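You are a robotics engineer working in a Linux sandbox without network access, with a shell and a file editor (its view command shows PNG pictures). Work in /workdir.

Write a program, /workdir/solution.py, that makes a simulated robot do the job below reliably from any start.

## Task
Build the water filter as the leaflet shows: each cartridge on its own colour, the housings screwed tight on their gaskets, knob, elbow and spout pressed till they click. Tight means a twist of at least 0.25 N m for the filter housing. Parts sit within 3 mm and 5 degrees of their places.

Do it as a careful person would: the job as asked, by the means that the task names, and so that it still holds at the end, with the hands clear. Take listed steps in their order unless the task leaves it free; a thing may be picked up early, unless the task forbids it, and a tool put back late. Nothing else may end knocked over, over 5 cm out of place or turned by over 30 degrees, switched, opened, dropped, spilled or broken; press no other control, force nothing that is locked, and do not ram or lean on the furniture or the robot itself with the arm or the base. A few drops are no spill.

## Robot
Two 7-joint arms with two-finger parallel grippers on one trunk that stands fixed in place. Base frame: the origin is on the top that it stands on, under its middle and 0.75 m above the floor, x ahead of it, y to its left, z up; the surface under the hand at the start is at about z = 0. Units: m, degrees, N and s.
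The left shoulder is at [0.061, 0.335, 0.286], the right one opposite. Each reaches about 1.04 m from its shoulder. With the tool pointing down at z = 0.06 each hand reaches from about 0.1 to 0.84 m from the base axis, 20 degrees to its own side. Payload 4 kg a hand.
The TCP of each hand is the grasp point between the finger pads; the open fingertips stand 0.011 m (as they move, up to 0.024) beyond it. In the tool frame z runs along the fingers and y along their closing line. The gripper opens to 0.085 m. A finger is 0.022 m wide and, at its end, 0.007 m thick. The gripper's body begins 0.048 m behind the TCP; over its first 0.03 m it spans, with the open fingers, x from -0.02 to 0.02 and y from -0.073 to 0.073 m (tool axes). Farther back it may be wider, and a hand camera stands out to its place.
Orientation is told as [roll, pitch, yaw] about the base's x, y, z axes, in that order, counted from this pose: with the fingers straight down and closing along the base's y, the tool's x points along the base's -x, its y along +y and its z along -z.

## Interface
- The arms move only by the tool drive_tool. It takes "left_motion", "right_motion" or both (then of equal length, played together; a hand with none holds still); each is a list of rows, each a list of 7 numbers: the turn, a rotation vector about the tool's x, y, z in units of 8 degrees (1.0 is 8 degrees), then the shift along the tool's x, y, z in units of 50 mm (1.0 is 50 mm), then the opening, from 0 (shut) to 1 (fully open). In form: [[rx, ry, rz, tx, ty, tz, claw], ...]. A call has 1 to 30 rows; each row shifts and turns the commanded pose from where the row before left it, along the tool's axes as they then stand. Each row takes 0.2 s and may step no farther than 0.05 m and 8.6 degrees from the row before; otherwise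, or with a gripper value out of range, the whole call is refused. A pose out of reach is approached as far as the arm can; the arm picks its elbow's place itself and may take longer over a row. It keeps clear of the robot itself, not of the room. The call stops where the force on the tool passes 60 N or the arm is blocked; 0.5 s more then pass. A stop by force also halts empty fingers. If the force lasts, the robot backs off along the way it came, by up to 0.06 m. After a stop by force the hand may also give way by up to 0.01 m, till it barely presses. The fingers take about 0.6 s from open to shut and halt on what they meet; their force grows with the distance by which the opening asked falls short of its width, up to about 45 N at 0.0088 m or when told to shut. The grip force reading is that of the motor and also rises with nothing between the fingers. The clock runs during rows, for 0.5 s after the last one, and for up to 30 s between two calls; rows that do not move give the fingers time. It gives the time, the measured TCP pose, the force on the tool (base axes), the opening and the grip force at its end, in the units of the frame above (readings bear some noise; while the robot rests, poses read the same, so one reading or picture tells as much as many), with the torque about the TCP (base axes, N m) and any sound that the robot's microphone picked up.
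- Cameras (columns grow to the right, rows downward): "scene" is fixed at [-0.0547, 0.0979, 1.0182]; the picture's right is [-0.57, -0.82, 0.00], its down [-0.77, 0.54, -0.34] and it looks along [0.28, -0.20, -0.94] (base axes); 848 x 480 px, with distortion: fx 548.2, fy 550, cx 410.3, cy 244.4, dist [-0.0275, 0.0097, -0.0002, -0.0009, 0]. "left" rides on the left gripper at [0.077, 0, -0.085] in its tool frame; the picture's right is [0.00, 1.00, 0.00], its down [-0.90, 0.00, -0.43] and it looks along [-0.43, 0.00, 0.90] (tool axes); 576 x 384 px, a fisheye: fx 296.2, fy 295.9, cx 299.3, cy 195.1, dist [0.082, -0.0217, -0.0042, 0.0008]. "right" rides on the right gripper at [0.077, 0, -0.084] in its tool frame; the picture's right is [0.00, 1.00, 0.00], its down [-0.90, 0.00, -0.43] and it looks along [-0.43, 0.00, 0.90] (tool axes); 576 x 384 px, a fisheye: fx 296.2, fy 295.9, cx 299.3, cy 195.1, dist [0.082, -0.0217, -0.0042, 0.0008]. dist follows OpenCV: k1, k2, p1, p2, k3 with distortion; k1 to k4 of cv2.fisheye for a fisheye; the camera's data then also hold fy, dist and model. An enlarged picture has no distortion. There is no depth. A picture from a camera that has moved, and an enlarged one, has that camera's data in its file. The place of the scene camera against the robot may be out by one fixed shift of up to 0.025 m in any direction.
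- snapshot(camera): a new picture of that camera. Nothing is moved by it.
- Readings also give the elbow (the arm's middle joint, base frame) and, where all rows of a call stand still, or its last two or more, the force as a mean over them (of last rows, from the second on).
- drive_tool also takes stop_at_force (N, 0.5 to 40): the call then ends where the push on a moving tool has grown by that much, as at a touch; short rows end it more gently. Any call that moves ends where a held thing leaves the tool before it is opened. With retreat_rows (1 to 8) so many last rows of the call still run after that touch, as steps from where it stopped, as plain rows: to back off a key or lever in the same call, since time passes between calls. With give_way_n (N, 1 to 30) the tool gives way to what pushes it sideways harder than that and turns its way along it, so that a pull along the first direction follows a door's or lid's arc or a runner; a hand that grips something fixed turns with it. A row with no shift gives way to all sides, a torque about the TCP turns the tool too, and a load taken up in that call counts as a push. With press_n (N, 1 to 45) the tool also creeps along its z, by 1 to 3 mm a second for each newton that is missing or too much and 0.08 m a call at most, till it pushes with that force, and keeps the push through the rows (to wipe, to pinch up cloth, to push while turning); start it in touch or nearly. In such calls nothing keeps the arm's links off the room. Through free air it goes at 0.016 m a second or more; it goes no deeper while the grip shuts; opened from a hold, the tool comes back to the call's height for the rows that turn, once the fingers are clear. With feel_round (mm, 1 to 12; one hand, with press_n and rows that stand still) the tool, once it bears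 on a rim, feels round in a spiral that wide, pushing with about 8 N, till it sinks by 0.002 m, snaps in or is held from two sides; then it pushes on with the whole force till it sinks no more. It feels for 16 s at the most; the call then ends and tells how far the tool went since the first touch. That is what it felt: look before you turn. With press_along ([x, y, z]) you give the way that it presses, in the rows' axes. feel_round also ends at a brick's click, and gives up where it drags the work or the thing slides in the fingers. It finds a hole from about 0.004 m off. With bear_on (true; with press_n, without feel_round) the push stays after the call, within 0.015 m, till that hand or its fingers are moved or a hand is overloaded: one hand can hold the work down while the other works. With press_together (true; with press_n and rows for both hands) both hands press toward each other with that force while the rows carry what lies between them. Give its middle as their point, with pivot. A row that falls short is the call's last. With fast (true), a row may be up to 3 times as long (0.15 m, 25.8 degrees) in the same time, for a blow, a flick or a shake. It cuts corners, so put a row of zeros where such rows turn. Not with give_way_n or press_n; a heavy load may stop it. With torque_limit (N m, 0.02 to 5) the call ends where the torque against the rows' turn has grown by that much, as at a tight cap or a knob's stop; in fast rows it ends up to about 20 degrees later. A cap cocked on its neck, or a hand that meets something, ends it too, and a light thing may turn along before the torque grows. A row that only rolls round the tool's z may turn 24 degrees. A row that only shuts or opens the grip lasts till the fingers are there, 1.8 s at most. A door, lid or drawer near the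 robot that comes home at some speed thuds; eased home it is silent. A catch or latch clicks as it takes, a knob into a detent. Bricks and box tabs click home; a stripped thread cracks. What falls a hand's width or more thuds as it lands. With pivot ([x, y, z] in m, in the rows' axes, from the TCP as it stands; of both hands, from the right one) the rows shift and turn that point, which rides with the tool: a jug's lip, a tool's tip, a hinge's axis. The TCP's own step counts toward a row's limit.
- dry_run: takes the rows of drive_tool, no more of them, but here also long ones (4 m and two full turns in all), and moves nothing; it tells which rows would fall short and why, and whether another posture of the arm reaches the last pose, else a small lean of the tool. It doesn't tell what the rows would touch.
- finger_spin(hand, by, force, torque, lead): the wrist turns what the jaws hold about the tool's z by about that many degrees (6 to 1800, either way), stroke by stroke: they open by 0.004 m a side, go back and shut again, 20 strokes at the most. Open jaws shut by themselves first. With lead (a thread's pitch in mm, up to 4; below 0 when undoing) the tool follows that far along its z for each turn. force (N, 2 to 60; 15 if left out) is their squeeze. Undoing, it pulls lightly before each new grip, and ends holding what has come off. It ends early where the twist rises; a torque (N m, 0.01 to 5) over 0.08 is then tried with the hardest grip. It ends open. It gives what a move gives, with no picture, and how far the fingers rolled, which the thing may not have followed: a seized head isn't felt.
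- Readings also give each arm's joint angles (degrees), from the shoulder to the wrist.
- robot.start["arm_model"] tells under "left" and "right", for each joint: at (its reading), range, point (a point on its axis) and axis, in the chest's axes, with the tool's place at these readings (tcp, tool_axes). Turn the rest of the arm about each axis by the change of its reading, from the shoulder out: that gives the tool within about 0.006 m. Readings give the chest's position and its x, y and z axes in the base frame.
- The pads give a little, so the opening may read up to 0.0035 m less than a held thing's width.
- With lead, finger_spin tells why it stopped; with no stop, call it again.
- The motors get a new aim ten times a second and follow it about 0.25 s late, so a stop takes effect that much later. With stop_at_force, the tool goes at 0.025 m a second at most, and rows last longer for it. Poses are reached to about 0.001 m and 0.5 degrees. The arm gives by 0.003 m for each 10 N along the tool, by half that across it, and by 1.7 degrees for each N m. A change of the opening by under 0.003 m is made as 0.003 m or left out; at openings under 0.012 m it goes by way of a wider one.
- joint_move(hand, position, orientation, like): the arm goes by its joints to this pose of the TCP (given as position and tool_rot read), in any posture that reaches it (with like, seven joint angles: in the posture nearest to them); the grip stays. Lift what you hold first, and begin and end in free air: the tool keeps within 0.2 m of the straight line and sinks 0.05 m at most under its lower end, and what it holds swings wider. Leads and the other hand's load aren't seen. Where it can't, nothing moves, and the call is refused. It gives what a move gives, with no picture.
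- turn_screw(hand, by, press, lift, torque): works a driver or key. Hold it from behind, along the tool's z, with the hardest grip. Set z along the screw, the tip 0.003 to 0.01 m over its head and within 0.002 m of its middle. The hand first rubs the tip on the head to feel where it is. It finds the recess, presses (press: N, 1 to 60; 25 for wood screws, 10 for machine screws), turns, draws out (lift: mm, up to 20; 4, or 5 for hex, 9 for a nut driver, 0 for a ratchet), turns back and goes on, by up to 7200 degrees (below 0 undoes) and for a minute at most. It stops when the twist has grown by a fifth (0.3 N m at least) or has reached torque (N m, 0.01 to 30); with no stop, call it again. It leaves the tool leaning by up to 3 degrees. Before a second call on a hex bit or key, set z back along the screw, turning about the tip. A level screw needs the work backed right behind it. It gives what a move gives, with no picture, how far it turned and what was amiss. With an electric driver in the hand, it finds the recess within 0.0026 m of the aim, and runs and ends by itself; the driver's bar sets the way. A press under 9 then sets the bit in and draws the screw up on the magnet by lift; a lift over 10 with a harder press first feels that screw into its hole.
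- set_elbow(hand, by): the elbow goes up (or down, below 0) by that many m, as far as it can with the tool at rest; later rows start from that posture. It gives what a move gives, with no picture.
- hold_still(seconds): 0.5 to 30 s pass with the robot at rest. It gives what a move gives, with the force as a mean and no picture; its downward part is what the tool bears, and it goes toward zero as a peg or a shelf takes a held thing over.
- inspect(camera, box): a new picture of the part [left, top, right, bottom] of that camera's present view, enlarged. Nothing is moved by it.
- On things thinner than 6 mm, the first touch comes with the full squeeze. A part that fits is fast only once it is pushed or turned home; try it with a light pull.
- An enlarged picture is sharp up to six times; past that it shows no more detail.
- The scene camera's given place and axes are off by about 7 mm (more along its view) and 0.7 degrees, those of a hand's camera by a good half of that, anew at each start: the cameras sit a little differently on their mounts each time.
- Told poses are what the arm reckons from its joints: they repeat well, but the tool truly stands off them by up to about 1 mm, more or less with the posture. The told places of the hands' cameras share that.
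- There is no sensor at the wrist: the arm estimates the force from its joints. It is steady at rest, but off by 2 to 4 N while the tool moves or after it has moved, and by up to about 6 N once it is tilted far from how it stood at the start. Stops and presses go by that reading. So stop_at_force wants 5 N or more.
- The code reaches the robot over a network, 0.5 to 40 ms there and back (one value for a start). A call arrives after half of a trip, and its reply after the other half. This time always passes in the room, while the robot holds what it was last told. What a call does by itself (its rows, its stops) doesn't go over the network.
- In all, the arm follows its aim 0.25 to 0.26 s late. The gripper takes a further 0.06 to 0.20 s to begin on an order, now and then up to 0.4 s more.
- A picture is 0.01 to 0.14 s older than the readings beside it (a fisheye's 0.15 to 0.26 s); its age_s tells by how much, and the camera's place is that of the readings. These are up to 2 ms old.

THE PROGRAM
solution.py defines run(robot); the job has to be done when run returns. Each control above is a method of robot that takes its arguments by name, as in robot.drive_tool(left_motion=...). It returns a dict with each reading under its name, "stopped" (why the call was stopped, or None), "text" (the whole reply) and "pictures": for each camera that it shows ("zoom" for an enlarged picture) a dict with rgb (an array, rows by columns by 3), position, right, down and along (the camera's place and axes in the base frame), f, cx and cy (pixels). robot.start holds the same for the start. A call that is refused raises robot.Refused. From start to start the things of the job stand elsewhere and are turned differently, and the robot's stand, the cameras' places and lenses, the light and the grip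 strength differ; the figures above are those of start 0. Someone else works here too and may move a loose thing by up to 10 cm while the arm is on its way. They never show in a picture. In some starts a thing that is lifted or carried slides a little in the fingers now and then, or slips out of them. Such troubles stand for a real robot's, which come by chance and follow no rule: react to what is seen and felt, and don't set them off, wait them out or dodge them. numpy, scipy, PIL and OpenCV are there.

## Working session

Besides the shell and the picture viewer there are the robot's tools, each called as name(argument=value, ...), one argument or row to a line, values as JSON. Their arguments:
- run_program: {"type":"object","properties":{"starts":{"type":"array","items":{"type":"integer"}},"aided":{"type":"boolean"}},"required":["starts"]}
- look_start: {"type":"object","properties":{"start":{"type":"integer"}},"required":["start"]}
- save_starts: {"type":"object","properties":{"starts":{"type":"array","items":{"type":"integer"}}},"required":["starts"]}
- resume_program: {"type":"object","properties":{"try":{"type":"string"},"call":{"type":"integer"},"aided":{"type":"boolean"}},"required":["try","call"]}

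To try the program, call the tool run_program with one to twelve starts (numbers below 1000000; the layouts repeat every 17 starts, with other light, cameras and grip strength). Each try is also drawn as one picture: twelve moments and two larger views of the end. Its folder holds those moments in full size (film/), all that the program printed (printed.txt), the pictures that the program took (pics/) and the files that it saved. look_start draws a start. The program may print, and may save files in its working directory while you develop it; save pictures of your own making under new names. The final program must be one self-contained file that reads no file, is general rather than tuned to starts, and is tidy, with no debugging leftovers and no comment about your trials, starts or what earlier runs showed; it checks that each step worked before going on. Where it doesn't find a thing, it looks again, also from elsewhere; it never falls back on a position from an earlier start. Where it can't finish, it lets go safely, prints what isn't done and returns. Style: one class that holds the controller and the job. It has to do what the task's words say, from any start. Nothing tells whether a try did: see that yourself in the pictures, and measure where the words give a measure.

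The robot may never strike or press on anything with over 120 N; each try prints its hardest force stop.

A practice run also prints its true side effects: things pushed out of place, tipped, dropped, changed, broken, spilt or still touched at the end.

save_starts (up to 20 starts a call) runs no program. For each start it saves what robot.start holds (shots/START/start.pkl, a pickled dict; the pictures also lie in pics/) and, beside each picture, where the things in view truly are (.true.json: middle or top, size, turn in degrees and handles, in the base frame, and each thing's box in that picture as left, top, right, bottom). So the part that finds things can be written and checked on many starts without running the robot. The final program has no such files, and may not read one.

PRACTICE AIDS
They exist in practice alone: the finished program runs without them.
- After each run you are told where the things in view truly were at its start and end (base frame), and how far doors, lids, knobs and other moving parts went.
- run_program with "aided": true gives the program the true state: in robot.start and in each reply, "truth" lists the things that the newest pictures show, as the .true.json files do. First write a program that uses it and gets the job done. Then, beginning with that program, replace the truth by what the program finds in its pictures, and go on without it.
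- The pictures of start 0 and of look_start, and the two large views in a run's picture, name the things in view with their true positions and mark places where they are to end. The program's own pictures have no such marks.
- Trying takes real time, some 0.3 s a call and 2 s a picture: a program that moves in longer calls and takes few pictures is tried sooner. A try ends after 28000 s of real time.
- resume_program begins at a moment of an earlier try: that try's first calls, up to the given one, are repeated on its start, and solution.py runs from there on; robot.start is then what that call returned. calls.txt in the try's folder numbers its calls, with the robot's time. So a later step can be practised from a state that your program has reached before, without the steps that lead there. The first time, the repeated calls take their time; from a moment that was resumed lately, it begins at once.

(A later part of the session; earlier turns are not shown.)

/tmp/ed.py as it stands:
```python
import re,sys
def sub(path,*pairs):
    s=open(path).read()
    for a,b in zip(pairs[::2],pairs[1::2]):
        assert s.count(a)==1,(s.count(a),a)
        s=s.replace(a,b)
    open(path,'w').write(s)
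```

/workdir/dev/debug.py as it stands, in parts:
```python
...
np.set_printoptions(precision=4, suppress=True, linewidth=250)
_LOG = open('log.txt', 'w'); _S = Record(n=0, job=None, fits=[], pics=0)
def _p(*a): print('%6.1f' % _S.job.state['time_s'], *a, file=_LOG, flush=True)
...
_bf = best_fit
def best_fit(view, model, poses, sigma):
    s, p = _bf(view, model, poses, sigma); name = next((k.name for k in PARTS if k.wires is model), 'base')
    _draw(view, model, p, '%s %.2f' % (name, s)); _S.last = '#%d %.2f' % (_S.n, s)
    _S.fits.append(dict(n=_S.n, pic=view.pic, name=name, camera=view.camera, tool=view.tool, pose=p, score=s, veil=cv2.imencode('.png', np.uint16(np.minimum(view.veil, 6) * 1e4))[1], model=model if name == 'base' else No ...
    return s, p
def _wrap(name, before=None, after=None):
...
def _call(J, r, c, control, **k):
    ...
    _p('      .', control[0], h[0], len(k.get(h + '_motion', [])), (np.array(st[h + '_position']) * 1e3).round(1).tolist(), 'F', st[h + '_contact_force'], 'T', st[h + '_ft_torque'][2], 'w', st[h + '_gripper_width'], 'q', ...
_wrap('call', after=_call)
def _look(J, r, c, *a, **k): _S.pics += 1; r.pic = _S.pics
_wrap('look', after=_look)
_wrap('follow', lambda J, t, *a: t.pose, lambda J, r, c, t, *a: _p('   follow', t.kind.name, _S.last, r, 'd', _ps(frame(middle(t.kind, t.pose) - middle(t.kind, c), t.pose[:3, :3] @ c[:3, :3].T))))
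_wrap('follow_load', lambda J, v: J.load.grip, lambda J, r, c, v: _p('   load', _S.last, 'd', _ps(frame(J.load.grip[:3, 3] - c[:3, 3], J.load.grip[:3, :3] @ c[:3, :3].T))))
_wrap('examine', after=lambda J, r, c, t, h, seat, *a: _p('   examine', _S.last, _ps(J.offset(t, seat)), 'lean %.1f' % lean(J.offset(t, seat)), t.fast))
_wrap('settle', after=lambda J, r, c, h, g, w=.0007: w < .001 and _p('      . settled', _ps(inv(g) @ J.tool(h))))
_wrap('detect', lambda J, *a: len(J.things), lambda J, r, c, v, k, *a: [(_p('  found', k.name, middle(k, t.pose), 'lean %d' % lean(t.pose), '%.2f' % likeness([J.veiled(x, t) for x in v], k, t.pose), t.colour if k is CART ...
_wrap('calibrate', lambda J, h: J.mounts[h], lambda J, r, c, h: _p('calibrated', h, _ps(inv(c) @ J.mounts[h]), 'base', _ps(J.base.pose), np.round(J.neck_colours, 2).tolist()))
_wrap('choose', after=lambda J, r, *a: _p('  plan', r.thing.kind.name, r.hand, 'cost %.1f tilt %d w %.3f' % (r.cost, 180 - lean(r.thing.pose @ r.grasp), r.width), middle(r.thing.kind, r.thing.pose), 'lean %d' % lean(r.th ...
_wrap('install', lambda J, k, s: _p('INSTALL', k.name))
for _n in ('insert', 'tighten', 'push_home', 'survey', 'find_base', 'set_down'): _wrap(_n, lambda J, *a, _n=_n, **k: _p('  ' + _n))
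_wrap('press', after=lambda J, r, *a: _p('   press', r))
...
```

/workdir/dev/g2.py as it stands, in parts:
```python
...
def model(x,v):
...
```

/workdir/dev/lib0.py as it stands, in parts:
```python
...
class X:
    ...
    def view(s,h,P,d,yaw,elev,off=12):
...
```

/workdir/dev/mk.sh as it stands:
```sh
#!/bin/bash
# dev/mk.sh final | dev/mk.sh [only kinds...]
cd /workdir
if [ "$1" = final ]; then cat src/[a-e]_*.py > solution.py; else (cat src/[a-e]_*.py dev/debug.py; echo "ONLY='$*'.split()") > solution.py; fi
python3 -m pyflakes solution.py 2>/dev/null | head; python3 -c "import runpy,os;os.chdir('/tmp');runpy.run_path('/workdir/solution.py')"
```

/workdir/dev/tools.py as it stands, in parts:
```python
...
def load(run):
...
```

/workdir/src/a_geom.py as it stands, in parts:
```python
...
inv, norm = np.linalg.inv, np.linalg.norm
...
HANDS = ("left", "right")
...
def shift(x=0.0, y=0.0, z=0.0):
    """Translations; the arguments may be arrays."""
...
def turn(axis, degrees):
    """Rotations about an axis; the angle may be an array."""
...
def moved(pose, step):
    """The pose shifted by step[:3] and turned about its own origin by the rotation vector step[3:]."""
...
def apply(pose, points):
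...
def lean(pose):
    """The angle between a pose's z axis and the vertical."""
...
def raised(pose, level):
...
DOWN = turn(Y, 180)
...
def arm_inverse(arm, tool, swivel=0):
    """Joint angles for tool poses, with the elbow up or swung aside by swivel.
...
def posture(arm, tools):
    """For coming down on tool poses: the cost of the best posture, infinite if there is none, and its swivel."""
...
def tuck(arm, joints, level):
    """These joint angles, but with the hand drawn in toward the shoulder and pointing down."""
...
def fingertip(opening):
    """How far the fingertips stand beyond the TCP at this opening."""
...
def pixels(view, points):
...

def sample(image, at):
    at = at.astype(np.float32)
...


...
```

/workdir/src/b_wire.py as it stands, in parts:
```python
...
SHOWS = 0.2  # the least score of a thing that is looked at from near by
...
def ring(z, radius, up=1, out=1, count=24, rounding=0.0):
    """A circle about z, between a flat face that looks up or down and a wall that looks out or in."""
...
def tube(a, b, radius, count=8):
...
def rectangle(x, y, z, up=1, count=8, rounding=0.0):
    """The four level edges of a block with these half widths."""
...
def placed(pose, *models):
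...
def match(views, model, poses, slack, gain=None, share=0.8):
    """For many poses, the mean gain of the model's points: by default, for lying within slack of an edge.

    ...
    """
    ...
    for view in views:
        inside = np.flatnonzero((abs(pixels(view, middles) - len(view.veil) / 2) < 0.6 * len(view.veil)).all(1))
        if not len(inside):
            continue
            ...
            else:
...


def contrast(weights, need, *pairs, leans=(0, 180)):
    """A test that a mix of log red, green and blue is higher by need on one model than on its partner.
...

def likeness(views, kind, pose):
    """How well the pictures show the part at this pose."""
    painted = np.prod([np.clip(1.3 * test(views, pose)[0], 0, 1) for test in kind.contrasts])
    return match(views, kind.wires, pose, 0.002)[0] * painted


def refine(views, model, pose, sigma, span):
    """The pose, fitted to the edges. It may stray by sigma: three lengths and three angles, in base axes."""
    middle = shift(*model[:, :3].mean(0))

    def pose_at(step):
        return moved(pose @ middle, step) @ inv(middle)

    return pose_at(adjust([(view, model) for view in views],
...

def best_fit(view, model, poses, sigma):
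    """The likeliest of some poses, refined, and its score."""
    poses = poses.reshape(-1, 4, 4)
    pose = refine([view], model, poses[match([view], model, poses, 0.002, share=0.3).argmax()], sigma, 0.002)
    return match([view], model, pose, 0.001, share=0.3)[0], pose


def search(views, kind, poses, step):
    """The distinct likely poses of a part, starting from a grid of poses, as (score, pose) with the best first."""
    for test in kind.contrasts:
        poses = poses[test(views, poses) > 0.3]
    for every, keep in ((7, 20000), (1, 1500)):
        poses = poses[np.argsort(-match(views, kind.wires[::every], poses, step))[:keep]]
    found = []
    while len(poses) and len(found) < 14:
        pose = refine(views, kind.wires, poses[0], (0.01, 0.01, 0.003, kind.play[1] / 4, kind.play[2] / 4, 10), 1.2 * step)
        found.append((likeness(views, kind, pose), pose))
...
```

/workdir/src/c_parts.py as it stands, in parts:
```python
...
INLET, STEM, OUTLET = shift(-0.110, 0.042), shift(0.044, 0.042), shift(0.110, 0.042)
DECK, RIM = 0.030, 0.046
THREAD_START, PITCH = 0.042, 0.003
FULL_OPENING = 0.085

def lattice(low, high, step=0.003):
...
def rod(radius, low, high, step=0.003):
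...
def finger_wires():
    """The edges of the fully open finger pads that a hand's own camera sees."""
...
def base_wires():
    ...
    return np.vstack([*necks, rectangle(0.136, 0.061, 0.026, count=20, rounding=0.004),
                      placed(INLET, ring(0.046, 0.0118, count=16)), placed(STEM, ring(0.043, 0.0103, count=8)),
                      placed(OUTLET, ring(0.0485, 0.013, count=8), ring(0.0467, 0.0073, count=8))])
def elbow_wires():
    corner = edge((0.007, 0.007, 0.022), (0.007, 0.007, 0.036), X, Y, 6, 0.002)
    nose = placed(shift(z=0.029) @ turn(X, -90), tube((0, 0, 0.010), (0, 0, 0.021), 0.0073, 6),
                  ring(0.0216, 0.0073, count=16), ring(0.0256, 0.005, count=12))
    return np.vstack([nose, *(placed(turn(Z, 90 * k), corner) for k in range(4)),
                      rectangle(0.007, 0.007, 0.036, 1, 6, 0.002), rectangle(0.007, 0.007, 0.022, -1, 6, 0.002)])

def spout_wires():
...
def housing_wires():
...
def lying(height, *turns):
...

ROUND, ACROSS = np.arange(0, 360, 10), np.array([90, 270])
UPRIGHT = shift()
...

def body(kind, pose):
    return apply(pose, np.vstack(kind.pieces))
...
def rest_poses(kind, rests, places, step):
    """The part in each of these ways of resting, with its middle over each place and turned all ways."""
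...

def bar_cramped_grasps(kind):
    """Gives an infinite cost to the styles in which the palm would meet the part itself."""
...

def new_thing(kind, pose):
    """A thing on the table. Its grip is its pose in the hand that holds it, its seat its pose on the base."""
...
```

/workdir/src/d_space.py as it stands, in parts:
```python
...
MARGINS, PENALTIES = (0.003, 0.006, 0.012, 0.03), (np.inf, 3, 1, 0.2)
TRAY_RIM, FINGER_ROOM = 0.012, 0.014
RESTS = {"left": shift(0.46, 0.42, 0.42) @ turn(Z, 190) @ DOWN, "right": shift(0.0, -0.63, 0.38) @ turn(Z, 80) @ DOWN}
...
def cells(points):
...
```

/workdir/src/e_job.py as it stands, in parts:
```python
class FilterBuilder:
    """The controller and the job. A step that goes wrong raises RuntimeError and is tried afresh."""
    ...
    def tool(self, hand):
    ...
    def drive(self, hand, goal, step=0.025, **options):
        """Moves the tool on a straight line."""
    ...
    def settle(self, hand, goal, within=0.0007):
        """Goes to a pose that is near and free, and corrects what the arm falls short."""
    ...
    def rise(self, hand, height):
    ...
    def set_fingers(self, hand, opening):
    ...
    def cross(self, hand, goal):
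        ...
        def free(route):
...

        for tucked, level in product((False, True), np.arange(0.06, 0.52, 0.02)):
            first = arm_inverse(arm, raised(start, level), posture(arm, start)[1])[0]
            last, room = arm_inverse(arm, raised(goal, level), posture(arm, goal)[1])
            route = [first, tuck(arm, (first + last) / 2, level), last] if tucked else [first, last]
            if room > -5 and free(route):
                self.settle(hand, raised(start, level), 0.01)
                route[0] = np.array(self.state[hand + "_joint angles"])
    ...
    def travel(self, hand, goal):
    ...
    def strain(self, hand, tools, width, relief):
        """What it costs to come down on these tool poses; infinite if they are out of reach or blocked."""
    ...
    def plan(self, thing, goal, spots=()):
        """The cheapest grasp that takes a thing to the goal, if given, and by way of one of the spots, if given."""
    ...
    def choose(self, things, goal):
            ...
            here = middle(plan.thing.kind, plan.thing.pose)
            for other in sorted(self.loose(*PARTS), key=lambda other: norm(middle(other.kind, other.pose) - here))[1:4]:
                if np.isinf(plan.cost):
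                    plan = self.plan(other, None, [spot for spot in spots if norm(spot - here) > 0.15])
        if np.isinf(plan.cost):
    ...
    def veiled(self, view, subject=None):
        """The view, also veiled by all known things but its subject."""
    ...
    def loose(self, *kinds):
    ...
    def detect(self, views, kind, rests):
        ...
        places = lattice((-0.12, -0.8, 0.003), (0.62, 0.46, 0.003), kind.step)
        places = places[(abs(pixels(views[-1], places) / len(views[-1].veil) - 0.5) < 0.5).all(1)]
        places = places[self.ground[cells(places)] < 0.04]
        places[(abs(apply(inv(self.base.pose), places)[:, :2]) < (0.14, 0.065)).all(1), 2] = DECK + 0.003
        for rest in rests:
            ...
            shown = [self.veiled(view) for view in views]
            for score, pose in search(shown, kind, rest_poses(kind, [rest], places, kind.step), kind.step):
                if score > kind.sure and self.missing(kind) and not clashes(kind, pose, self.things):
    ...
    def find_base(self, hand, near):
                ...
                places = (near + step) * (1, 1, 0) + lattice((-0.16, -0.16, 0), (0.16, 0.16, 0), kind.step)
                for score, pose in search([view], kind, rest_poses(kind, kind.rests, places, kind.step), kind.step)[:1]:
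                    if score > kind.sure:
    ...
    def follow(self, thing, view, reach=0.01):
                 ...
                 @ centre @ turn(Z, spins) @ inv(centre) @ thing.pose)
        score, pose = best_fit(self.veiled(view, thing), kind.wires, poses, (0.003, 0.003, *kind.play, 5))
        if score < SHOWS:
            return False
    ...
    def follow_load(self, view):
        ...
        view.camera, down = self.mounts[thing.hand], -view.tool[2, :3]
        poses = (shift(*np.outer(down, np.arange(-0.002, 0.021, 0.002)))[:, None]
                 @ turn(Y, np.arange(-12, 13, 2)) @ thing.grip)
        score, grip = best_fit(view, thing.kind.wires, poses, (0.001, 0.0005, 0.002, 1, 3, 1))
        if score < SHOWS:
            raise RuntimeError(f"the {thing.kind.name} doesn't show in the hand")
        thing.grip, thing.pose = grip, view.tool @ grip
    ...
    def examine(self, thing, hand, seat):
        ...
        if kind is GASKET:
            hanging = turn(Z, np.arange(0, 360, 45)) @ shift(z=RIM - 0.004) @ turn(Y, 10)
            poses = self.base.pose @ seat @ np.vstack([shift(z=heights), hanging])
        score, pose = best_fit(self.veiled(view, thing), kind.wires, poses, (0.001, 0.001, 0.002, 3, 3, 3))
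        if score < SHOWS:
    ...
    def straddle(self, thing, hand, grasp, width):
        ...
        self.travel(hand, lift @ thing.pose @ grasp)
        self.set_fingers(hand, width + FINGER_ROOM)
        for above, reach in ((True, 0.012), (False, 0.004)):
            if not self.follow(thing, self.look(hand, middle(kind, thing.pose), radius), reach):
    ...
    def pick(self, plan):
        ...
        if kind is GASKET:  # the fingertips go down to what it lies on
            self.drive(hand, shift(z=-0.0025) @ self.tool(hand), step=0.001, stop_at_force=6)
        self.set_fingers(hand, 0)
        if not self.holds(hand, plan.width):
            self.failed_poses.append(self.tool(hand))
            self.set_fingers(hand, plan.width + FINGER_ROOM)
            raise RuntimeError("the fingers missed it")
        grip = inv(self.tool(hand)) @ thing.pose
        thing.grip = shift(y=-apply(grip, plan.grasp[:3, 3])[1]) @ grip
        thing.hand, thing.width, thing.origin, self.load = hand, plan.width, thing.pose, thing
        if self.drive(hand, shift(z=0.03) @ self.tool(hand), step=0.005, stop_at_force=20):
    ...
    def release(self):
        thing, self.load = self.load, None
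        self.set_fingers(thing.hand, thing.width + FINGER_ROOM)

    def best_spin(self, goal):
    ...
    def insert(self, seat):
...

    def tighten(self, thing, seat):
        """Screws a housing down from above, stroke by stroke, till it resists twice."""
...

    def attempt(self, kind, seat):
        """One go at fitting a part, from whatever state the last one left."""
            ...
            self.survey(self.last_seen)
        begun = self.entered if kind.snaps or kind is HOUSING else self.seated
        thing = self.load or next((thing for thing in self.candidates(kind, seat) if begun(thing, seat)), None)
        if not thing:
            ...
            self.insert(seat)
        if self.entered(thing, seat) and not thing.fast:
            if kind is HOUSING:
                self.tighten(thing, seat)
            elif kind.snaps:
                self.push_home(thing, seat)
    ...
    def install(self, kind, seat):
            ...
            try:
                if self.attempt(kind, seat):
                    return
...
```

```bash
cd /workdir; cat > /tmp/e.py <<'E'
import sys; sys.path.insert(0,'/workdir/dev')
from ed import sub
sub('src/e_job.py',
'''        for tucked, level in product((False, True), np.arange(0.06, 0.52, 0.02)):
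            first = arm_inverse(arm, raised(start, level), posture(arm, start)[1])[0]
            last, room = arm_inverse(arm, raised(goal, level), posture(arm, goal)[1])
            route = [first, tuck(arm, (first + last) / 2, level), last] if tucked else [first, last]
            if room > -5 and free(route):
''','''        swivels = posture(arm, np.array([start, goal]))[1]
        for level, tucked in sorted(product(np.arange(0.06, 0.52, 0.02), (0, 1)), key=lambda way: way[0] + 0.13 * way[1]):
            (first, last), room = arm_inverse(arm, raised(np.array([start, goal]), level), swivels)
            route = [first, tuck(arm, (first + last) / 2, level), last] if tucked else [first, last]
            if room[1] > -5 and (room[0] > -10 or level < start[2, 3]) and free(route):
''',
'''            for other in sorted(self.loose(*PARTS), key=lambda other: norm(middle(other.kind, other.pose) - here))[1:4]:
                if np.isinf(plan.cost):
''','''            for other in sorted(self.loose(*PARTS), key=lambda other: norm(middle(other.kind, other.pose) - here))[1:]:
                if np.isinf(plan.cost) and norm(middle(other.kind, other.pose) - here) < 0.13:
''',
'''            for score, pose in search(shown, kind, rest_poses(kind, [rest], places, kind.step), kind.step):''',
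'''            for score, pose in search(shown, kind, rest_poses(kind, [rest], places, kind.step)):''',
'''rest_poses(kind, kind.rests, places, kind.step), kind.step)[:1]:''','''rest_poses(kind, kind.rests, places, kind.step))[:1]:''',
'''        score, pose = best_fit(self.veiled(view, thing), kind.wires, poses, (0.003, 0.003, *kind.play, 5))
''','''        wires = outline(kind, thing.pose)
        wires = wires[in_picture(view, apply(thing.pose, wires[:, :3]))]
        score, pose = best_fit(self.veiled(view, thing), wires, poses, (0.003, 0.003, *kind.play, 5))
''',
'''        places = places[(abs(pixels(views[-1], places) / len(views[-1].veil) - 0.5) < 0.5).all(1)]
        places = places[self.ground[cells(places)] < 0.04]
''','''        places = places[in_picture(views[-1], places) & (self.ground[cells(places)] < 0.04)]
''',
'''        poses = (shift(*np.outer(down, np.arange(-0.002, 0.021, 0.002)))[:, None]
                 @ turn(Y, np.arange(-12, 13, 2)) @ thing.grip)
        score, grip = best_fit(view, thing.kind.wires, poses, (0.001, 0.0005, 0.002, 1, 3, 1))
        if score < SHOWS:
''','''        points = np.vstack(thing.kind.pieces)
        pinch = points[norm(apply(thing.grip, points) - (fingertip(thing.width) - 0.008) * Z, axis=1).argmin()]
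        if thing.kind is GASKET:
            slips, sigma = turn(X, np.arange(-15, 16, 3)), (0.001, 0.0005, 0.0002, 4, 1.5, 2)
        else:
            slips = shift(*np.outer(np.arange(-0.002, 0.021, 0.002), down).T)
            sigma = (0.001, 0.0005, 0.001, 1, 2, 1)
        pivot = shift(*apply(thing.grip, pinch))
        slipped = pivot @ slips[:, None] @ turn(Y, np.arange(-16, 17, 2)) @ inv(pivot) @ thing.grip
        fits = [best_fit(view, outline(thing.kind), poses, sigma, pinch) for poses in (thing.grip, slipped)]
        score, grip = fits[int(fits[1][0] > fits[0][0] + 0.06)]
        if score < SHOWS:
''',
'''            hanging = turn(Z, np.arange(0, 360, 45)) @ shift(z=RIM - 0.004) @ turn(Y, 10)
            poses = self.base.pose @ seat @ np.vstack([shift(z=heights), hanging])
''','''            stuck = turn(Z, np.arange(0, 360, 30)[:, None]) @ shift(z=heights[3:-2]) @ turn(Y, 9)
            poses = self.base.pose @ seat @ np.vstack([shift(z=heights), *stuck])
''',
'''        self.set_fingers(hand, width + FINGER_ROOM)
        for above''','''        self.set_fingers(hand, width + kind.room)
        for above''',
'''            self.drive(hand, shift(z=-0.0025) @ self.tool(hand), step=0.001, stop_at_force=6)
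        self.set_fingers(hand, 0)
''','''            self.drive(hand, shift(z=-0.002) @ self.tool(hand), step=0.001, stop_at_force=6)
        self.set_fingers(hand, kind.squeeze)
''',
'''            self.set_fingers(hand, plan.width + FINGER_ROOM)
''','''            self.set_fingers(hand, plan.width + kind.room)
''',
'''        thing.grip = shift(y=-apply(grip, plan.grasp[:3, 3])[1]) @ grip
''','''        off = apply(grip, plan.grasp[:3, 3])
        thing.grip = shift(y=-off[1], z=-off[2] + 0.0006 if kind is GASKET else 0) @ grip
''',
'''        self.set_fingers(thing.hand, thing.width + FINGER_ROOM)
''','''        self.set_fingers(thing.hand, thing.width + thing.kind.room)
''',
'''    def tighten(self''','''    def strip_down(self, thing, seat):
        """Pushes a gasket that is stuck on a neck down to the deck, with a fingertip on either side of the neck."""
        opening = 0.051
        tips = turn(Z, ROUND) @ DOWN @ shift(z=-fingertip(opening))

        def tools_at(height):
            return self.base.pose @ seat @ shift(z=height) @ tips

        relief = self.relief(thing, self.base.pose @ seat)
        cost = np.array([self.strain(hand, tools_at(DECK + 0.013), opening, relief) + (hand != thing.hand)
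                         + 15 * abs(tools_at(0)[:, :3, 0] @ thing.pose[:3, 2]) for hand in HANDS])
        hand, spin = np.unravel_index(cost.argmin(), cost.shape)
        hand = HANDS[hand]
        self.travel(hand, tools_at(RIM + 0.02)[spin])
        self.set_fingers(hand, opening)
        self.examine(thing, hand, seat)
        self.settle(hand, tools_at(RIM + 0.007)[spin])
        self.drive(hand, tools_at(DECK + 0.003)[spin], step=0.002, stop_at_force=10)
        self.rise(hand, 0.04)
        self.examine(thing, hand, seat)

    def tighten(self''',
'''        begun = self.entered if kind.snaps or kind is HOUSING else self.seated
''','''        begun = self.entered if kind.snaps or kind is HOUSING or kind is GASKET and tries % 2 == 0 else self.seated
''',
'def attempt(self, kind, seat)','def attempt(self, kind, seat, tries)',
'self.attempt(kind, seat)','self.attempt(kind, seat, tries)',
'''        if self.entered(thing, seat) and not thing.fast:
            if kind is HOUSING:
                self.tighten(thing, seat)
''','''        if self.entered(thing, seat) and not self.seated(thing, seat):
            if kind is HOUSING:
                self.tighten(thing, seat)
            elif kind is GASKET:
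                self.strip_down(thing, seat)
''',
)
sub('src/a_geom.py',
'''def sample(''','''def in_picture(view, points, beyond=0.0):
    return (abs(pixels(view, points) / len(view.veil) - 0.5) < 0.5 + beyond).all(-1)


def sample(''')
sub('src/b_wire.py',
'''        inside = np.flatnonzero((abs(pixels(view, middles) - len(view.veil) / 2) < 0.6 * len(view.veil)).all(1))
''','''        inside = np.flatnonzero(in_picture(view, middles, 0.1))
''',
'''def likeness(views, kind, pose):''','''def outline(kind, pose=None):
    """A part's wire model. Its stem is left out where it stands upright, and so in a holder or port."""
    return kind.wires if pose is not None and lean(pose) < 30 else np.vstack([kind.wires, *kind.stem])


def likeness(views, kind, pose):''',
'match(views, kind.wires, pose, 0.002)[0]','match(views, outline(kind, pose), pose, 0.002)[0]',
'''def refine(views, model, pose, sigma, span):
    """The pose, fitted to the edges. It may stray by sigma: three lengths and three angles, in base axes."""
    middle = shift(*model[:, :3].mean(0))

    def pose_at(step):
        return moved(pose @ middle, step) @ inv(middle)
''','''def refine(views, model, pose, sigma, span, pivot=None):
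    """The pose, fitted to the edges. It may stray by sigma: three lengths, and three angles about the pivot."""
    pivot = shift(*(model[:, :3].mean(0) if pivot is None else pivot))

    def pose_at(step):
        return moved(pose @ pivot, step) @ inv(pivot)
''',
'''def best_fit(view, model, poses, sigma):
    """The likeliest of some poses, refined, and its score."""
    poses = poses.reshape(-1, 4, 4)
    pose = refine([view], model, poses[match([view], model, poses, 0.002, share=0.3).argmax()], sigma, 0.002)
''','''def best_fit(view, model, poses, sigma, pivot=None):
    """The likeliest of some poses, refined, and its score."""
    poses = poses.reshape(-1, 4, 4)
    if not len(model):
        return 0, poses[0]
    pose = refine([view], model, poses[match([view], model, poses, 0.002, share=0.3).argmax()], sigma, 0.002, pivot)
''',
'''def search(views, kind, poses, step):''','''def search(views, kind, poses):''',
'''    for test in kind.contrasts:
        poses =''','''    model, sigma = outline(kind, poses[0]), (0.01, 0.01, 0.003, kind.play[1] / 4, kind.play[2] / 4, 10)
    for test in kind.contrasts:
        poses =''',
'kind.wires[::every], poses, step)','model[::every], poses, kind.step)',
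'refine(views, kind.wires, poses[0], (0.01, 0.01, 0.003, kind.play[1] / 4, kind.play[2] / 4, 10), 1.2 * step)','refine(views, model, poses[0], sigma, 1.2 * kind.step)')
E
python3 /tmp/e.py; python3 - <<'E'
s=open('/workdir/src/c_parts.py').read()
a=s.index('ROUND, ACROSS ='); b=s.index('def body(')
new='''def part(name, wires, pieces, rests, grasps=(), **traits):
    """A kind of part.

    The first usual of its rests are how it is laid out. It is searched for on a grid of this step, is taken for
    found above the score sure, and may stray by play in height and tilt. The open fingers leave room, the shut
    ones are asked to squeeze. Hover, mouth and home are heights of its foot over its seat: where it is lined up,
    where it enters and where it ends. A part that snaps in is pushed on its top.
    """
    for family in grasps:
        points = apply(inv(family.poses[:, 0]), np.vstack(pieces))
        cramped = ((abs(points[..., 0]) < 0.024) & (points[..., 2] < -0.045)).any(-1)
        family.cramp = np.where(cramped, np.inf, 0)[:, None]
    defaults = dict(count=1, round=True, stem=[], contrasts=[], usual=1, step=0.004, play=(0.002, 2, 2),
                    room=FINGER_ROOM, squeeze=0, hover=0.08, mouth=RIM, home=DECK, snaps=False)
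    return Record(name=name, wires=wires, pieces=pieces, rests=rests, grasps=grasps, **{**defaults, **traits})


ROUND, ACROSS = np.arange(0, 360, 10), np.array([90, 270])
UPRIGHT = shift()
LIGHT, DARK, RED, BLUE = (0.3, 0.4, 0.3), (-0.3, -0.4, -0.3), (1, -1, 0), (-1, 0, 1)
FINGERS = finger_wires()
BASE = part(
    "base", base_wires(), rests=[UPRIGHT], round=False, step=0.008, sure=0.4, play=(0.001, 0.15, 0.15),
    contrasts=[contrast(DARK, 0.4, *((placed(neck, ring(0.04, 0.009, count=2)), placed(neck, ring(DECK, 0.04, count=2)))
                                     for neck in NECKS)),
               contrast(BLUE, 0.3, [placed(INLET, ring(RIM, r, count=4)) for r in (0.0095, 0.022)])],
    pieces=[lattice((-0.14, -0.065, 0), (0.14, 0.065, DECK)), apply(STEM, rod(0.0105, DECK, 0.056)),
            *(apply(neck, rod(0.024, DECK, 0.05)) for neck in NECKS),
            *(apply(neck @ turn(Z, way), lattice((0.01, -0.006, 0.042), (0.0225, 0.006, RIM), 0.02))
              for neck in NECKS for way in range(0, 360, 30)),
            *(apply(port, rod(0.0135, DECK, 0.05)) for port in (INLET, OUTLET))])
ELBOW = part(
    "elbow", elbow_wires(), stem=[tube((0, 0, 0.002), (0, 0, 0.011), 0.006, 5), ring(0, 0.006, up=-1, count=20)],
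    rests=[UPRIGHT, *lying(0.009, (Y, 90), (Y, -90), (X, 90)), *lying(0.038, (Y, 180))], round=False, sure=0.33,
    contrasts=[contrast(BLUE, 0.3, [tube((0, -0.005, 0.029), (0, 0.019, 0.029), r, 2) for r in (0.003, 0.018)])],
    pieces=[rod(0.006, 0, 0.018), lattice((-0.009, -0.009, 0.018), (0.009, 0.026, 0.038))],
    grasps=[grasps(0.018, [0.021], np.arange(-54, 55, 3), ACROSS),
            grasps(0.0346, [0.021], np.arange(-54, 55, 3), ACROSS - 90, offset=0.0083)],
    hover=0.075, snaps=True, top=0.038)
KNOB = part(
    "knob", np.vstack([ring(0.0205, 0.0119, rounding=0.001), ring(0, 0.013, up=-1),
                       tube((0, 0, 0.002), (0, 0, 0.018), 0.013, 5)]),
    rests=[UPRIGHT, *lying(0.013, (Y, 90))], sure=0.4,
    contrasts=[contrast(DARK, 0.3, [ring(0.011, r, 0, 0, 6) for r in (0.007, 0.024)])],
    pieces=[rod(0.013, 0, 0.022)], grasps=[grasps(0.026, [0.008], np.arange(-54, 55, 6), ROUND)],
    hover=0.085, mouth=0.056, home=0.042, snaps=True, top=0.022)
GASKET = part(
    "gasket", np.vstack([ring(0.0015 + up * 0.0013, 0.0264 + out * 0.0019, up, out, 36, 0.0002)
                         for up in (1, -1) for out in (1, -1)]),
    count=3, rests=[shift(z=0.008), UPRIGHT], sure=0.3, play=(0.002, 5, 5),
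    contrasts=[contrast(RED, 0.25, [ring(0.002, r, 0, 0, 8) for r in (0.0264, 0.035)])],
    pieces=[rod(0.0285, 0, 0.003)], room=0.0065, squeeze=0.0035,
    grasps=[Record(width=0.0065, poses=turn(Z, ROUND[None]) @ shift(y=0.0252, z=0.0246) @ DOWN)])
CARTRIDGE = part(
    "cartridge", np.vstack([ring(0.085, 0.0175), ring(0.085, 0.0055, out=0, count=12), ring(0, 0.0175, up=-1),
                            tube((0, 0, 0.002), (0, 0, 0.083), 0.0175)]),
    count=3, rests=[UPRIGHT, *lying(0.0175, (Y, 90))], sure=0.45,
    pieces=[rod(0.0175, 0, 0.05), rod(0.0175, 0.05, 0.085)],
    grasps=[grasps(0.035, [0.052], np.arange(-136, 137, 8), ROUND)], mouth=0.049)
HOUSING = part(
    "housing", housing_wires(), count=3, rests=[UPRIGHT, *lying(0.028, (Y, 90))], usual=2, step=0.005, sure=0.3,
    contrasts=[contrast(LIGHT, 0.2, [ring(0.1, r, out=0, count=8) for r in (0.019, 0.036)], leans=(0, 45)),
               contrast(LIGHT, 0.2, [ring(z, 0.028, 0, count=9) for z in (0.009, 0.03)], leans=(45, 180)),
               contrast(BLUE, 0.1, [tube((0, 0, 0.015), (0, 0, 0.07), r, 3) for r in (0.017, 0.038)], leans=(45, 180))],
    pieces=[rod(0.028, 0, 0.06), rod(0.028, 0.06, 0.1)],
    grasps=[grasps(0.0553, [0.07, 0.052, 0.03], np.arange(-136, 137, 8), ROUND)], hover=0.135, home=0.033)
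SPOUT = part(
    "spout", spout_wires(), stem=[], rests=[turn(X, -3), *lying(0.0095, (Y, 92.5), (Y, -92.5))],
    round=False, step=0.005, sure=0.28,
    pieces=[rod(0.0095, 0, 0.049), rod(0.0045, 0.049, 0.11), lattice((-0.0045, -0.0045, 0.11), (0.0045, 0.0545, 0.14))],
    grasps=[grasps(0.009, [0.072], np.arange(-48, 49, 3), ACROSS, offset=0.004)], mouth=0.049, snaps=True, top=0.1394)
PARTS = (HOUSING, GASKET, CARTRIDGE, KNOB, ELBOW, SPOUT)
HOLDER = Record(pieces=[rod(0.013, 0, 0.017)])
COLUMN = Record(pieces=[rod(0.052, z, z + 0.04, 0.004) for z in np.arange(0, 0.35, 0.04)])


'''
s=s[:a]+new+s[b:]
a=s.index('def bar_cramped'); b=s.index('def new_thing')
s=s[:a]+s[b:]
s=s.replace('FULL_OPENING = 0.085','FULL_OPENING, FINGER_ROOM = 0.085, 0.014')
s=s.replace('''(0.007, 0.007, 0.022), (0.007, 0.007, 0.036)''','''(0.007, 0.007, 0.0204), (0.007, 0.007, 0.0364)''')
s=s.replace('''shift(z=0.029) @ turn(X, -90), tube((0, 0, 0.010), (0, 0, 0.021), 0.0073, 6),
                  ring(0.0216, 0.0073, count=16)''','''shift(z=0.0292) @ turn(X, -90), tube((0, 0, 0.010), (0, 0, 0.021), 0.0074, 6),
                  ring(0.0215, 0.0074, count=16)''')
s=s.replace('rectangle(0.007, 0.007, 0.036, 1, 6, 0.002), rectangle(0.007, 0.007, 0.022, -1','rectangle(0.007, 0.007, 0.0364, 1, 6, 0.002), rectangle(0.007, 0.007, 0.0204, -1')
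s=s.replace('placed(INLET, ring(0.046, 0.0118, count=16))','placed(INLET, ring(0.046, 0.0119, count=16))')
open('/workdir/src/c_parts.py','w').write(s)
s=open('/workdir/src/d_space.py').read()
s=s.replace('TRAY_RIM, FINGER_ROOM = 0.012, 0.014','TRAY_RIM = 0.012')
open('/workdir/src/d_space.py','w').write(s)
s=open('/workdir/dev/debug.py').read()
s=s.replace('''def best_fit(view, model, poses, sigma):
    s, p = _bf(view, model, poses, sigma); name = next((k.name for k in PARTS if k.wires is model), 'base')''','''def best_fit(view, model, poses, sigma, pivot=None):
    s, p = _bf(view, model, poses, sigma, pivot); name = _S.name''')
s=s.replace("_S.last = '#%d %.2f' % (_S.n, s)","_S.prev = _S.last; _S.last = '#%d %.2f' % (_S.n, s)").replace("model=model if name == 'base' else None","model=model.astype(np.float32)")
s=s.replace("Record(n=0,","Record(n=0, last='', name='',")
s=s.replace("_wrap('follow', lambda J, t, *a: t.pose,","def _nm(t): _S.name = t.kind.name; return t\n_wrap('follow', lambda J, t, *a: _nm(t).pose,").replace("lambda J, v: J.load.grip,","lambda J, v: _nm(J.load).grip,").replace("_p('   load', _S.last,","_p('   load', _S.prev, _S.last,")
s=s.replace("_wrap('examine', after=","_wrap('examine', lambda J, t, *a: _nm(t), after=").replace("'push_home', ","'push_home', 'strip_down', ")
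s=s.replace("_wrap('call', after=_call)","""_oc = FilterBuilder.call
def _nc(J, control, **k):
    _S.job = J; rb = J.robot
    class P:
        Refused = rb.Refused
        def __getattr__(s, n):
            def f(**kk):
                J.robot = rb; r = getattr(rb, n)(**kk); J.state.update(r); _call(J, r, None, control, **k); return r
            return f
    J.robot = P()
    try: return _oc(J, control, **k)
    finally: J.robot = rb
FilterBuilder.call = _nc""").replace("np.round(J.neck_colours, 2)","np.round(np.float64(J.neck_colours), 2)")
open('/workdir/dev/debug.py','w').write(s)
E
dev/mk.sh; cat > dev/lg.sh <<'E'
#!/bin/bash
# dev/lg.sh RUN [from-regex] : compact log
grep -v "      \. " /workdir/runs/$1/log.txt | awk -v p="${2:-.}" '$0~p{f=1} f' | cut -c1-170
E
chmod +x dev/lg.sh
```

```text
(no output)
```

```bash
cd /workdir; sed -i 's/z=-off\[2\] + 0.0006 if/z=-off[2] - 0.0006 if/' src/e_job.py; dev/mk.sh
```

```text
(no output)
```

run_program(
  starts=[7,3,4],
)

```text
start 7: the program ran to its end; ended at 611 s after 472 calls; force stops 0; side effects: none; picture: runs/017_start7/film.png
truly, at the start (base frame, m): water filter base middle [0.384, -0.154, 0.028], turned -91.0 degrees; housing gasket middle [0.335, 0.071, 0.014], turned -1.0 degrees; sediment cartridge middle [0.236, 0.157, 0.047], turned -1.0 degrees; housing gasket middle [0.336, 0.155, 0.014], turned -1.0 degrees; carbon cartridge middle [0.238, 0.241, 0.047], turned -1.0 degrees; housing gasket middle [0.338, 0.239, 0.014], turned -1.0 degrees; mineral cartridge middle [0.235, 0.073, 0.047], turned -1.0 degrees; filter housing middle [0.256, -0.365, 0.054], turned 179.0 degrees; filter housing middle [0.254, -0.451, 0.054], turned 179.0 degrees; filter housing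 middle [0.286, -0.522, 0.032], turned -76.0 degrees; swivel spout middle [0.355, -0.533, 0.073], turned 179.0 degrees; inlet elbow middle [0.357, -0.435, 0.023], turned 179.0 degrees; tap knob middle [0.358, -0.362, 0.015], turned 179.0 degrees; filter housing tray middle [0.306, -0.451, 0.011], turned 179.0 degrees; water filter leaflet middle [0.609, -0.178, 0.133], turned -90.0 degrees; spray bottle trigger middle [0.5, -0.799, 0.097], turned to -0.0 degrees (shut 0.0, open 20.0)
truly, at the end (base frame, m): water filter base middle [0.384, -0.154, 0.028], turned -91.0 degrees; housing gasket middle [0.358, -0.066, 0.032], turned -10.0 degrees; sediment cartridge middle [0.357, -0.066, 0.073], turned 13.0 degrees; housing gasket middle [0.355, -0.154, 0.032], turned -21.0 degrees; carbon cartridge middle [0.239, 0.238, 0.047], turned 0.0 degrees; housing gasket middle [0.353, -0.242, 0.032], turned -125.0 degrees; mineral cartridge middle [0.239, 0.07, 0.047], turned 0.0 degrees; filter housing middle [0.256, -0.364, 0.054], turned 179.0 degrees; filter housing middle [0.254, -0.45, 0.054], turned 179.0 degrees; filter housing middle [0.286, -0.522, 0.032], turned -82.0 degrees; swivel spout middle [0.355, -0.533, 0.073], turned 179.0 degrees; inlet elbow middle [0.437, -0.045, 0.049], turned -91.0 degrees; tap knob middle [0.425, -0.199, 0.053], turned -154.0 degrees
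truly, parts that move: spray bottle trigger turns from 0 (shut) to 20 (open) degrees: -0 at the start, -0 to -0 on the way, -0 at the end
cartridge: the cartridge doesn't sit right
cartridge: the cartridge doesn't sit right
cartridge: the cartridge doesn't sit right
cartridge: the cartridge doesn't sit right
cartridge: the cartridge doesn't sit right
cartridge: the cartridge doesn't sit right
cartridge: the cartridge doesn't sit right
cartridge: the cartridge doesn't sit right
Stopped, as the cartridge couldn't be fitted. Not done: cartridge, cartridge, cartridge, housing, housing, housing, spout

start 3: the program ran to its end; ended at 960 s after 718 calls; force stops 0; side effects: none; picture: runs/017_start3/film.png
truly, at the start (base frame, m): water filter base middle [0.369, -0.139, 0.028], turned -36.0 degrees; housing gasket middle [0.347, 0.071, 0.014], turned 0.0 degrees; sediment cartridge middle [0.247, 0.155, 0.047], turned 0.0 degrees; housing gasket middle [0.347, 0.155, 0.014], turned 0.0 degrees; carbon cartridge middle [0.247, 0.239, 0.047], turned 0.0 degrees; housing gasket middle [0.347, 0.239, 0.014], turned 0.0 degrees; mineral cartridge middle [0.247, 0.071, 0.047], turned 0.0 degrees; filter housing middle [0.253, -0.369, 0.054], turned 180.0 degrees; filter housing middle [0.161, -0.473, 0.028], turned 92.0 degrees; filter housing middle [0.253, -0.541, 0.054], turned 180.0 degrees; swivel spout middle [0.355, -0.536, 0.073], turned -180.0 degrees; inlet elbow middle [0.355, -0.439, 0.023], turned 180.0 degrees; tap knob middle [0.355, -0.365, 0.015], turned 180.0 degrees; spray bottle trigger middle [0.5, -0.798, 0.097], turned to -0.0 degrees (shut 0.0, open 20.0); filter housing tray middle [0.305, -0.455, 0.011], turned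 180.0 degrees; water filter leaflet middle [0.633, -0.132, 0.133], turned -90.0 degrees
truly, at the end (base frame, m): water filter base middle [0.369, -0.139, 0.028], turned -36.0 degrees; housing gasket middle [0.28, -0.11, 0.032], turned -31.0 degrees; sediment cartridge middle [0.282, -0.109, 0.073], turned 4.0 degrees; housing gasket middle [0.351, -0.163, 0.032], turned -20.0 degrees; carbon cartridge middle [0.352, -0.161, 0.073], turned -128.0 degrees; housing gasket middle [0.422, -0.214, 0.032], turned -167.0 degrees; mineral cartridge middle [0.423, -0.213, 0.073], turned -113.0 degrees; filter housing middle [0.253, -0.369, 0.054], turned -180.0 degrees; filter housing middle [0.161, -0.473, 0.028], turned 92.0 degrees; filter housing middle [0.253, -0.541, 0.054], turned -180.0 degrees; swivel spout middle [0.355, -0.536, 0.073], turned -180.0 degrees; inlet elbow middle [0.31, -0.033, 0.049], turned -36.0 degrees; tap knob middle [0.429, -0.131, 0.053], turned -176.0 degrees
truly, parts that move: spray bottle trigger turns from 0 (shut) to 20 (open) degrees: -0 at the start, -0 to -0 on the way, -0 at the end
cartridge: the cartridge doesn't sit right
cartridge: the cartridge doesn't sit right
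cartridge: the cartridge doesn't sit right
cartridge: the cartridge doesn't sit right
cartridge: the cartridge doesn't sit right
cartridge: the cartridge doesn't sit right
cartridge: the cartridge doesn't sit right
cartridge: the cartridge doesn't sit right
cartridge: the cartridge doesn't sit right
cartridge: the cartridge doesn't sit right
cartridge: the cartridge doesn't sit right
cartridge: the cartridge doesn't sit right
cartridge: the cartridge doesn't sit right
cartridge: the cartridge doesn't sit right
Stopped, as the cartridge couldn't be fitted. Not done: cartridge, housing, housing, housing, spout

start 4: the program ran to its end; ended at 452 s after 170 calls; force stops 0; side effects: none; picture: runs/017_start4/film.png
truly, at the start (base frame, m): water filter base middle [0.338, -0.2, 0.028], turned 49.0 degrees; housing gasket middle [0.347, 0.021, 0.014], turned 0.0 degrees; sediment cartridge middle [0.247, 0.105, 0.047], turned 0.0 degrees; housing gasket middle [0.347, 0.105, 0.014], turned 0.0 degrees; carbon cartridge middle [0.247, 0.189, 0.047], turned 0.0 degrees; housing gasket middle [0.347, 0.189, 0.014], turned 0.0 degrees; mineral cartridge middle [0.247, 0.021, 0.047], turned 0.0 degrees; filter housing middle [0.253, -0.419, 0.054], turned 180.0 degrees; filter housing middle [0.16, -0.517, 0.028], turned -106.0 degrees; filter housing middle [0.286, -0.6, 0.032], turned -70.0 degrees; swivel spout middle [0.355, -0.586, 0.073], turned -180.0 degrees; inlet elbow middle [0.355, -0.489, 0.023], turned 180.0 degrees; tap knob middle [0.355, -0.415, 0.015], turned 180.0 degrees; filter housing tray middle [0.305, -0.505, 0.011], turned 180.0 degrees; water filter leaflet middle [0.614, -0.178, 0.133], turned -86.0 degrees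; filter cartridge tray middle [0.305, 0.105, 0.006], turned 0.0 degrees
truly, at the end (base frame, m): water filter base middle [0.338, -0.2, 0.028], turned 49.0 degrees; housing gasket middle [0.347, 0.021, 0.014], turned 0.0 degrees; sediment cartridge middle [0.247, 0.105, 0.047], turned 0.0 degrees; housing gasket middle [0.347, 0.105, 0.014], turned 0.0 degrees; carbon cartridge middle [0.247, 0.189, 0.047], turned 0.0 degrees; housing gasket middle [0.347, 0.189, 0.014], turned 0.0 degrees; mineral cartridge middle [0.247, 0.021, 0.047], turned 0.0 degrees; filter housing middle [0.253, -0.419, 0.054], turned 180.0 degrees; filter housing middle [0.16, -0.517, 0.028], turned -106.0 degrees; filter housing middle [0.285, -0.608, 0.032], turned -98.0 degrees; swivel spout middle [0.355, -0.586, 0.073], turned -180.0 degrees; inlet elbow middle [0.023, -0.122, 0.018], turned 60.0 degrees; tap knob middle [0.355, -0.415, 0.015], turned 180.0 degrees
truly, parts that move: spray bottle trigger turns from 0 (shut) to 20 (open) degrees: -0 at the start, -0 to -0 on the way, -0 at the end
elbow: the elbow doesn't show on its seat
elbow: there is no way to bring it to its seat
elbow: there is no way to bring it to its seat
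elbow: there is no way to bring it to its seat
elbow: there is no way to bring it to its seat
elbow: there is no way to bring it to its seat
elbow: there is no way to bring it to its seat
elbow: there is no way to bring it to its seat
Stopped, as the elbow couldn't be fitted. Not done: elbow, knob, gasket, gasket, gasket, cartridge, cartridge, cartridge, housing, housing, housing, spout
```

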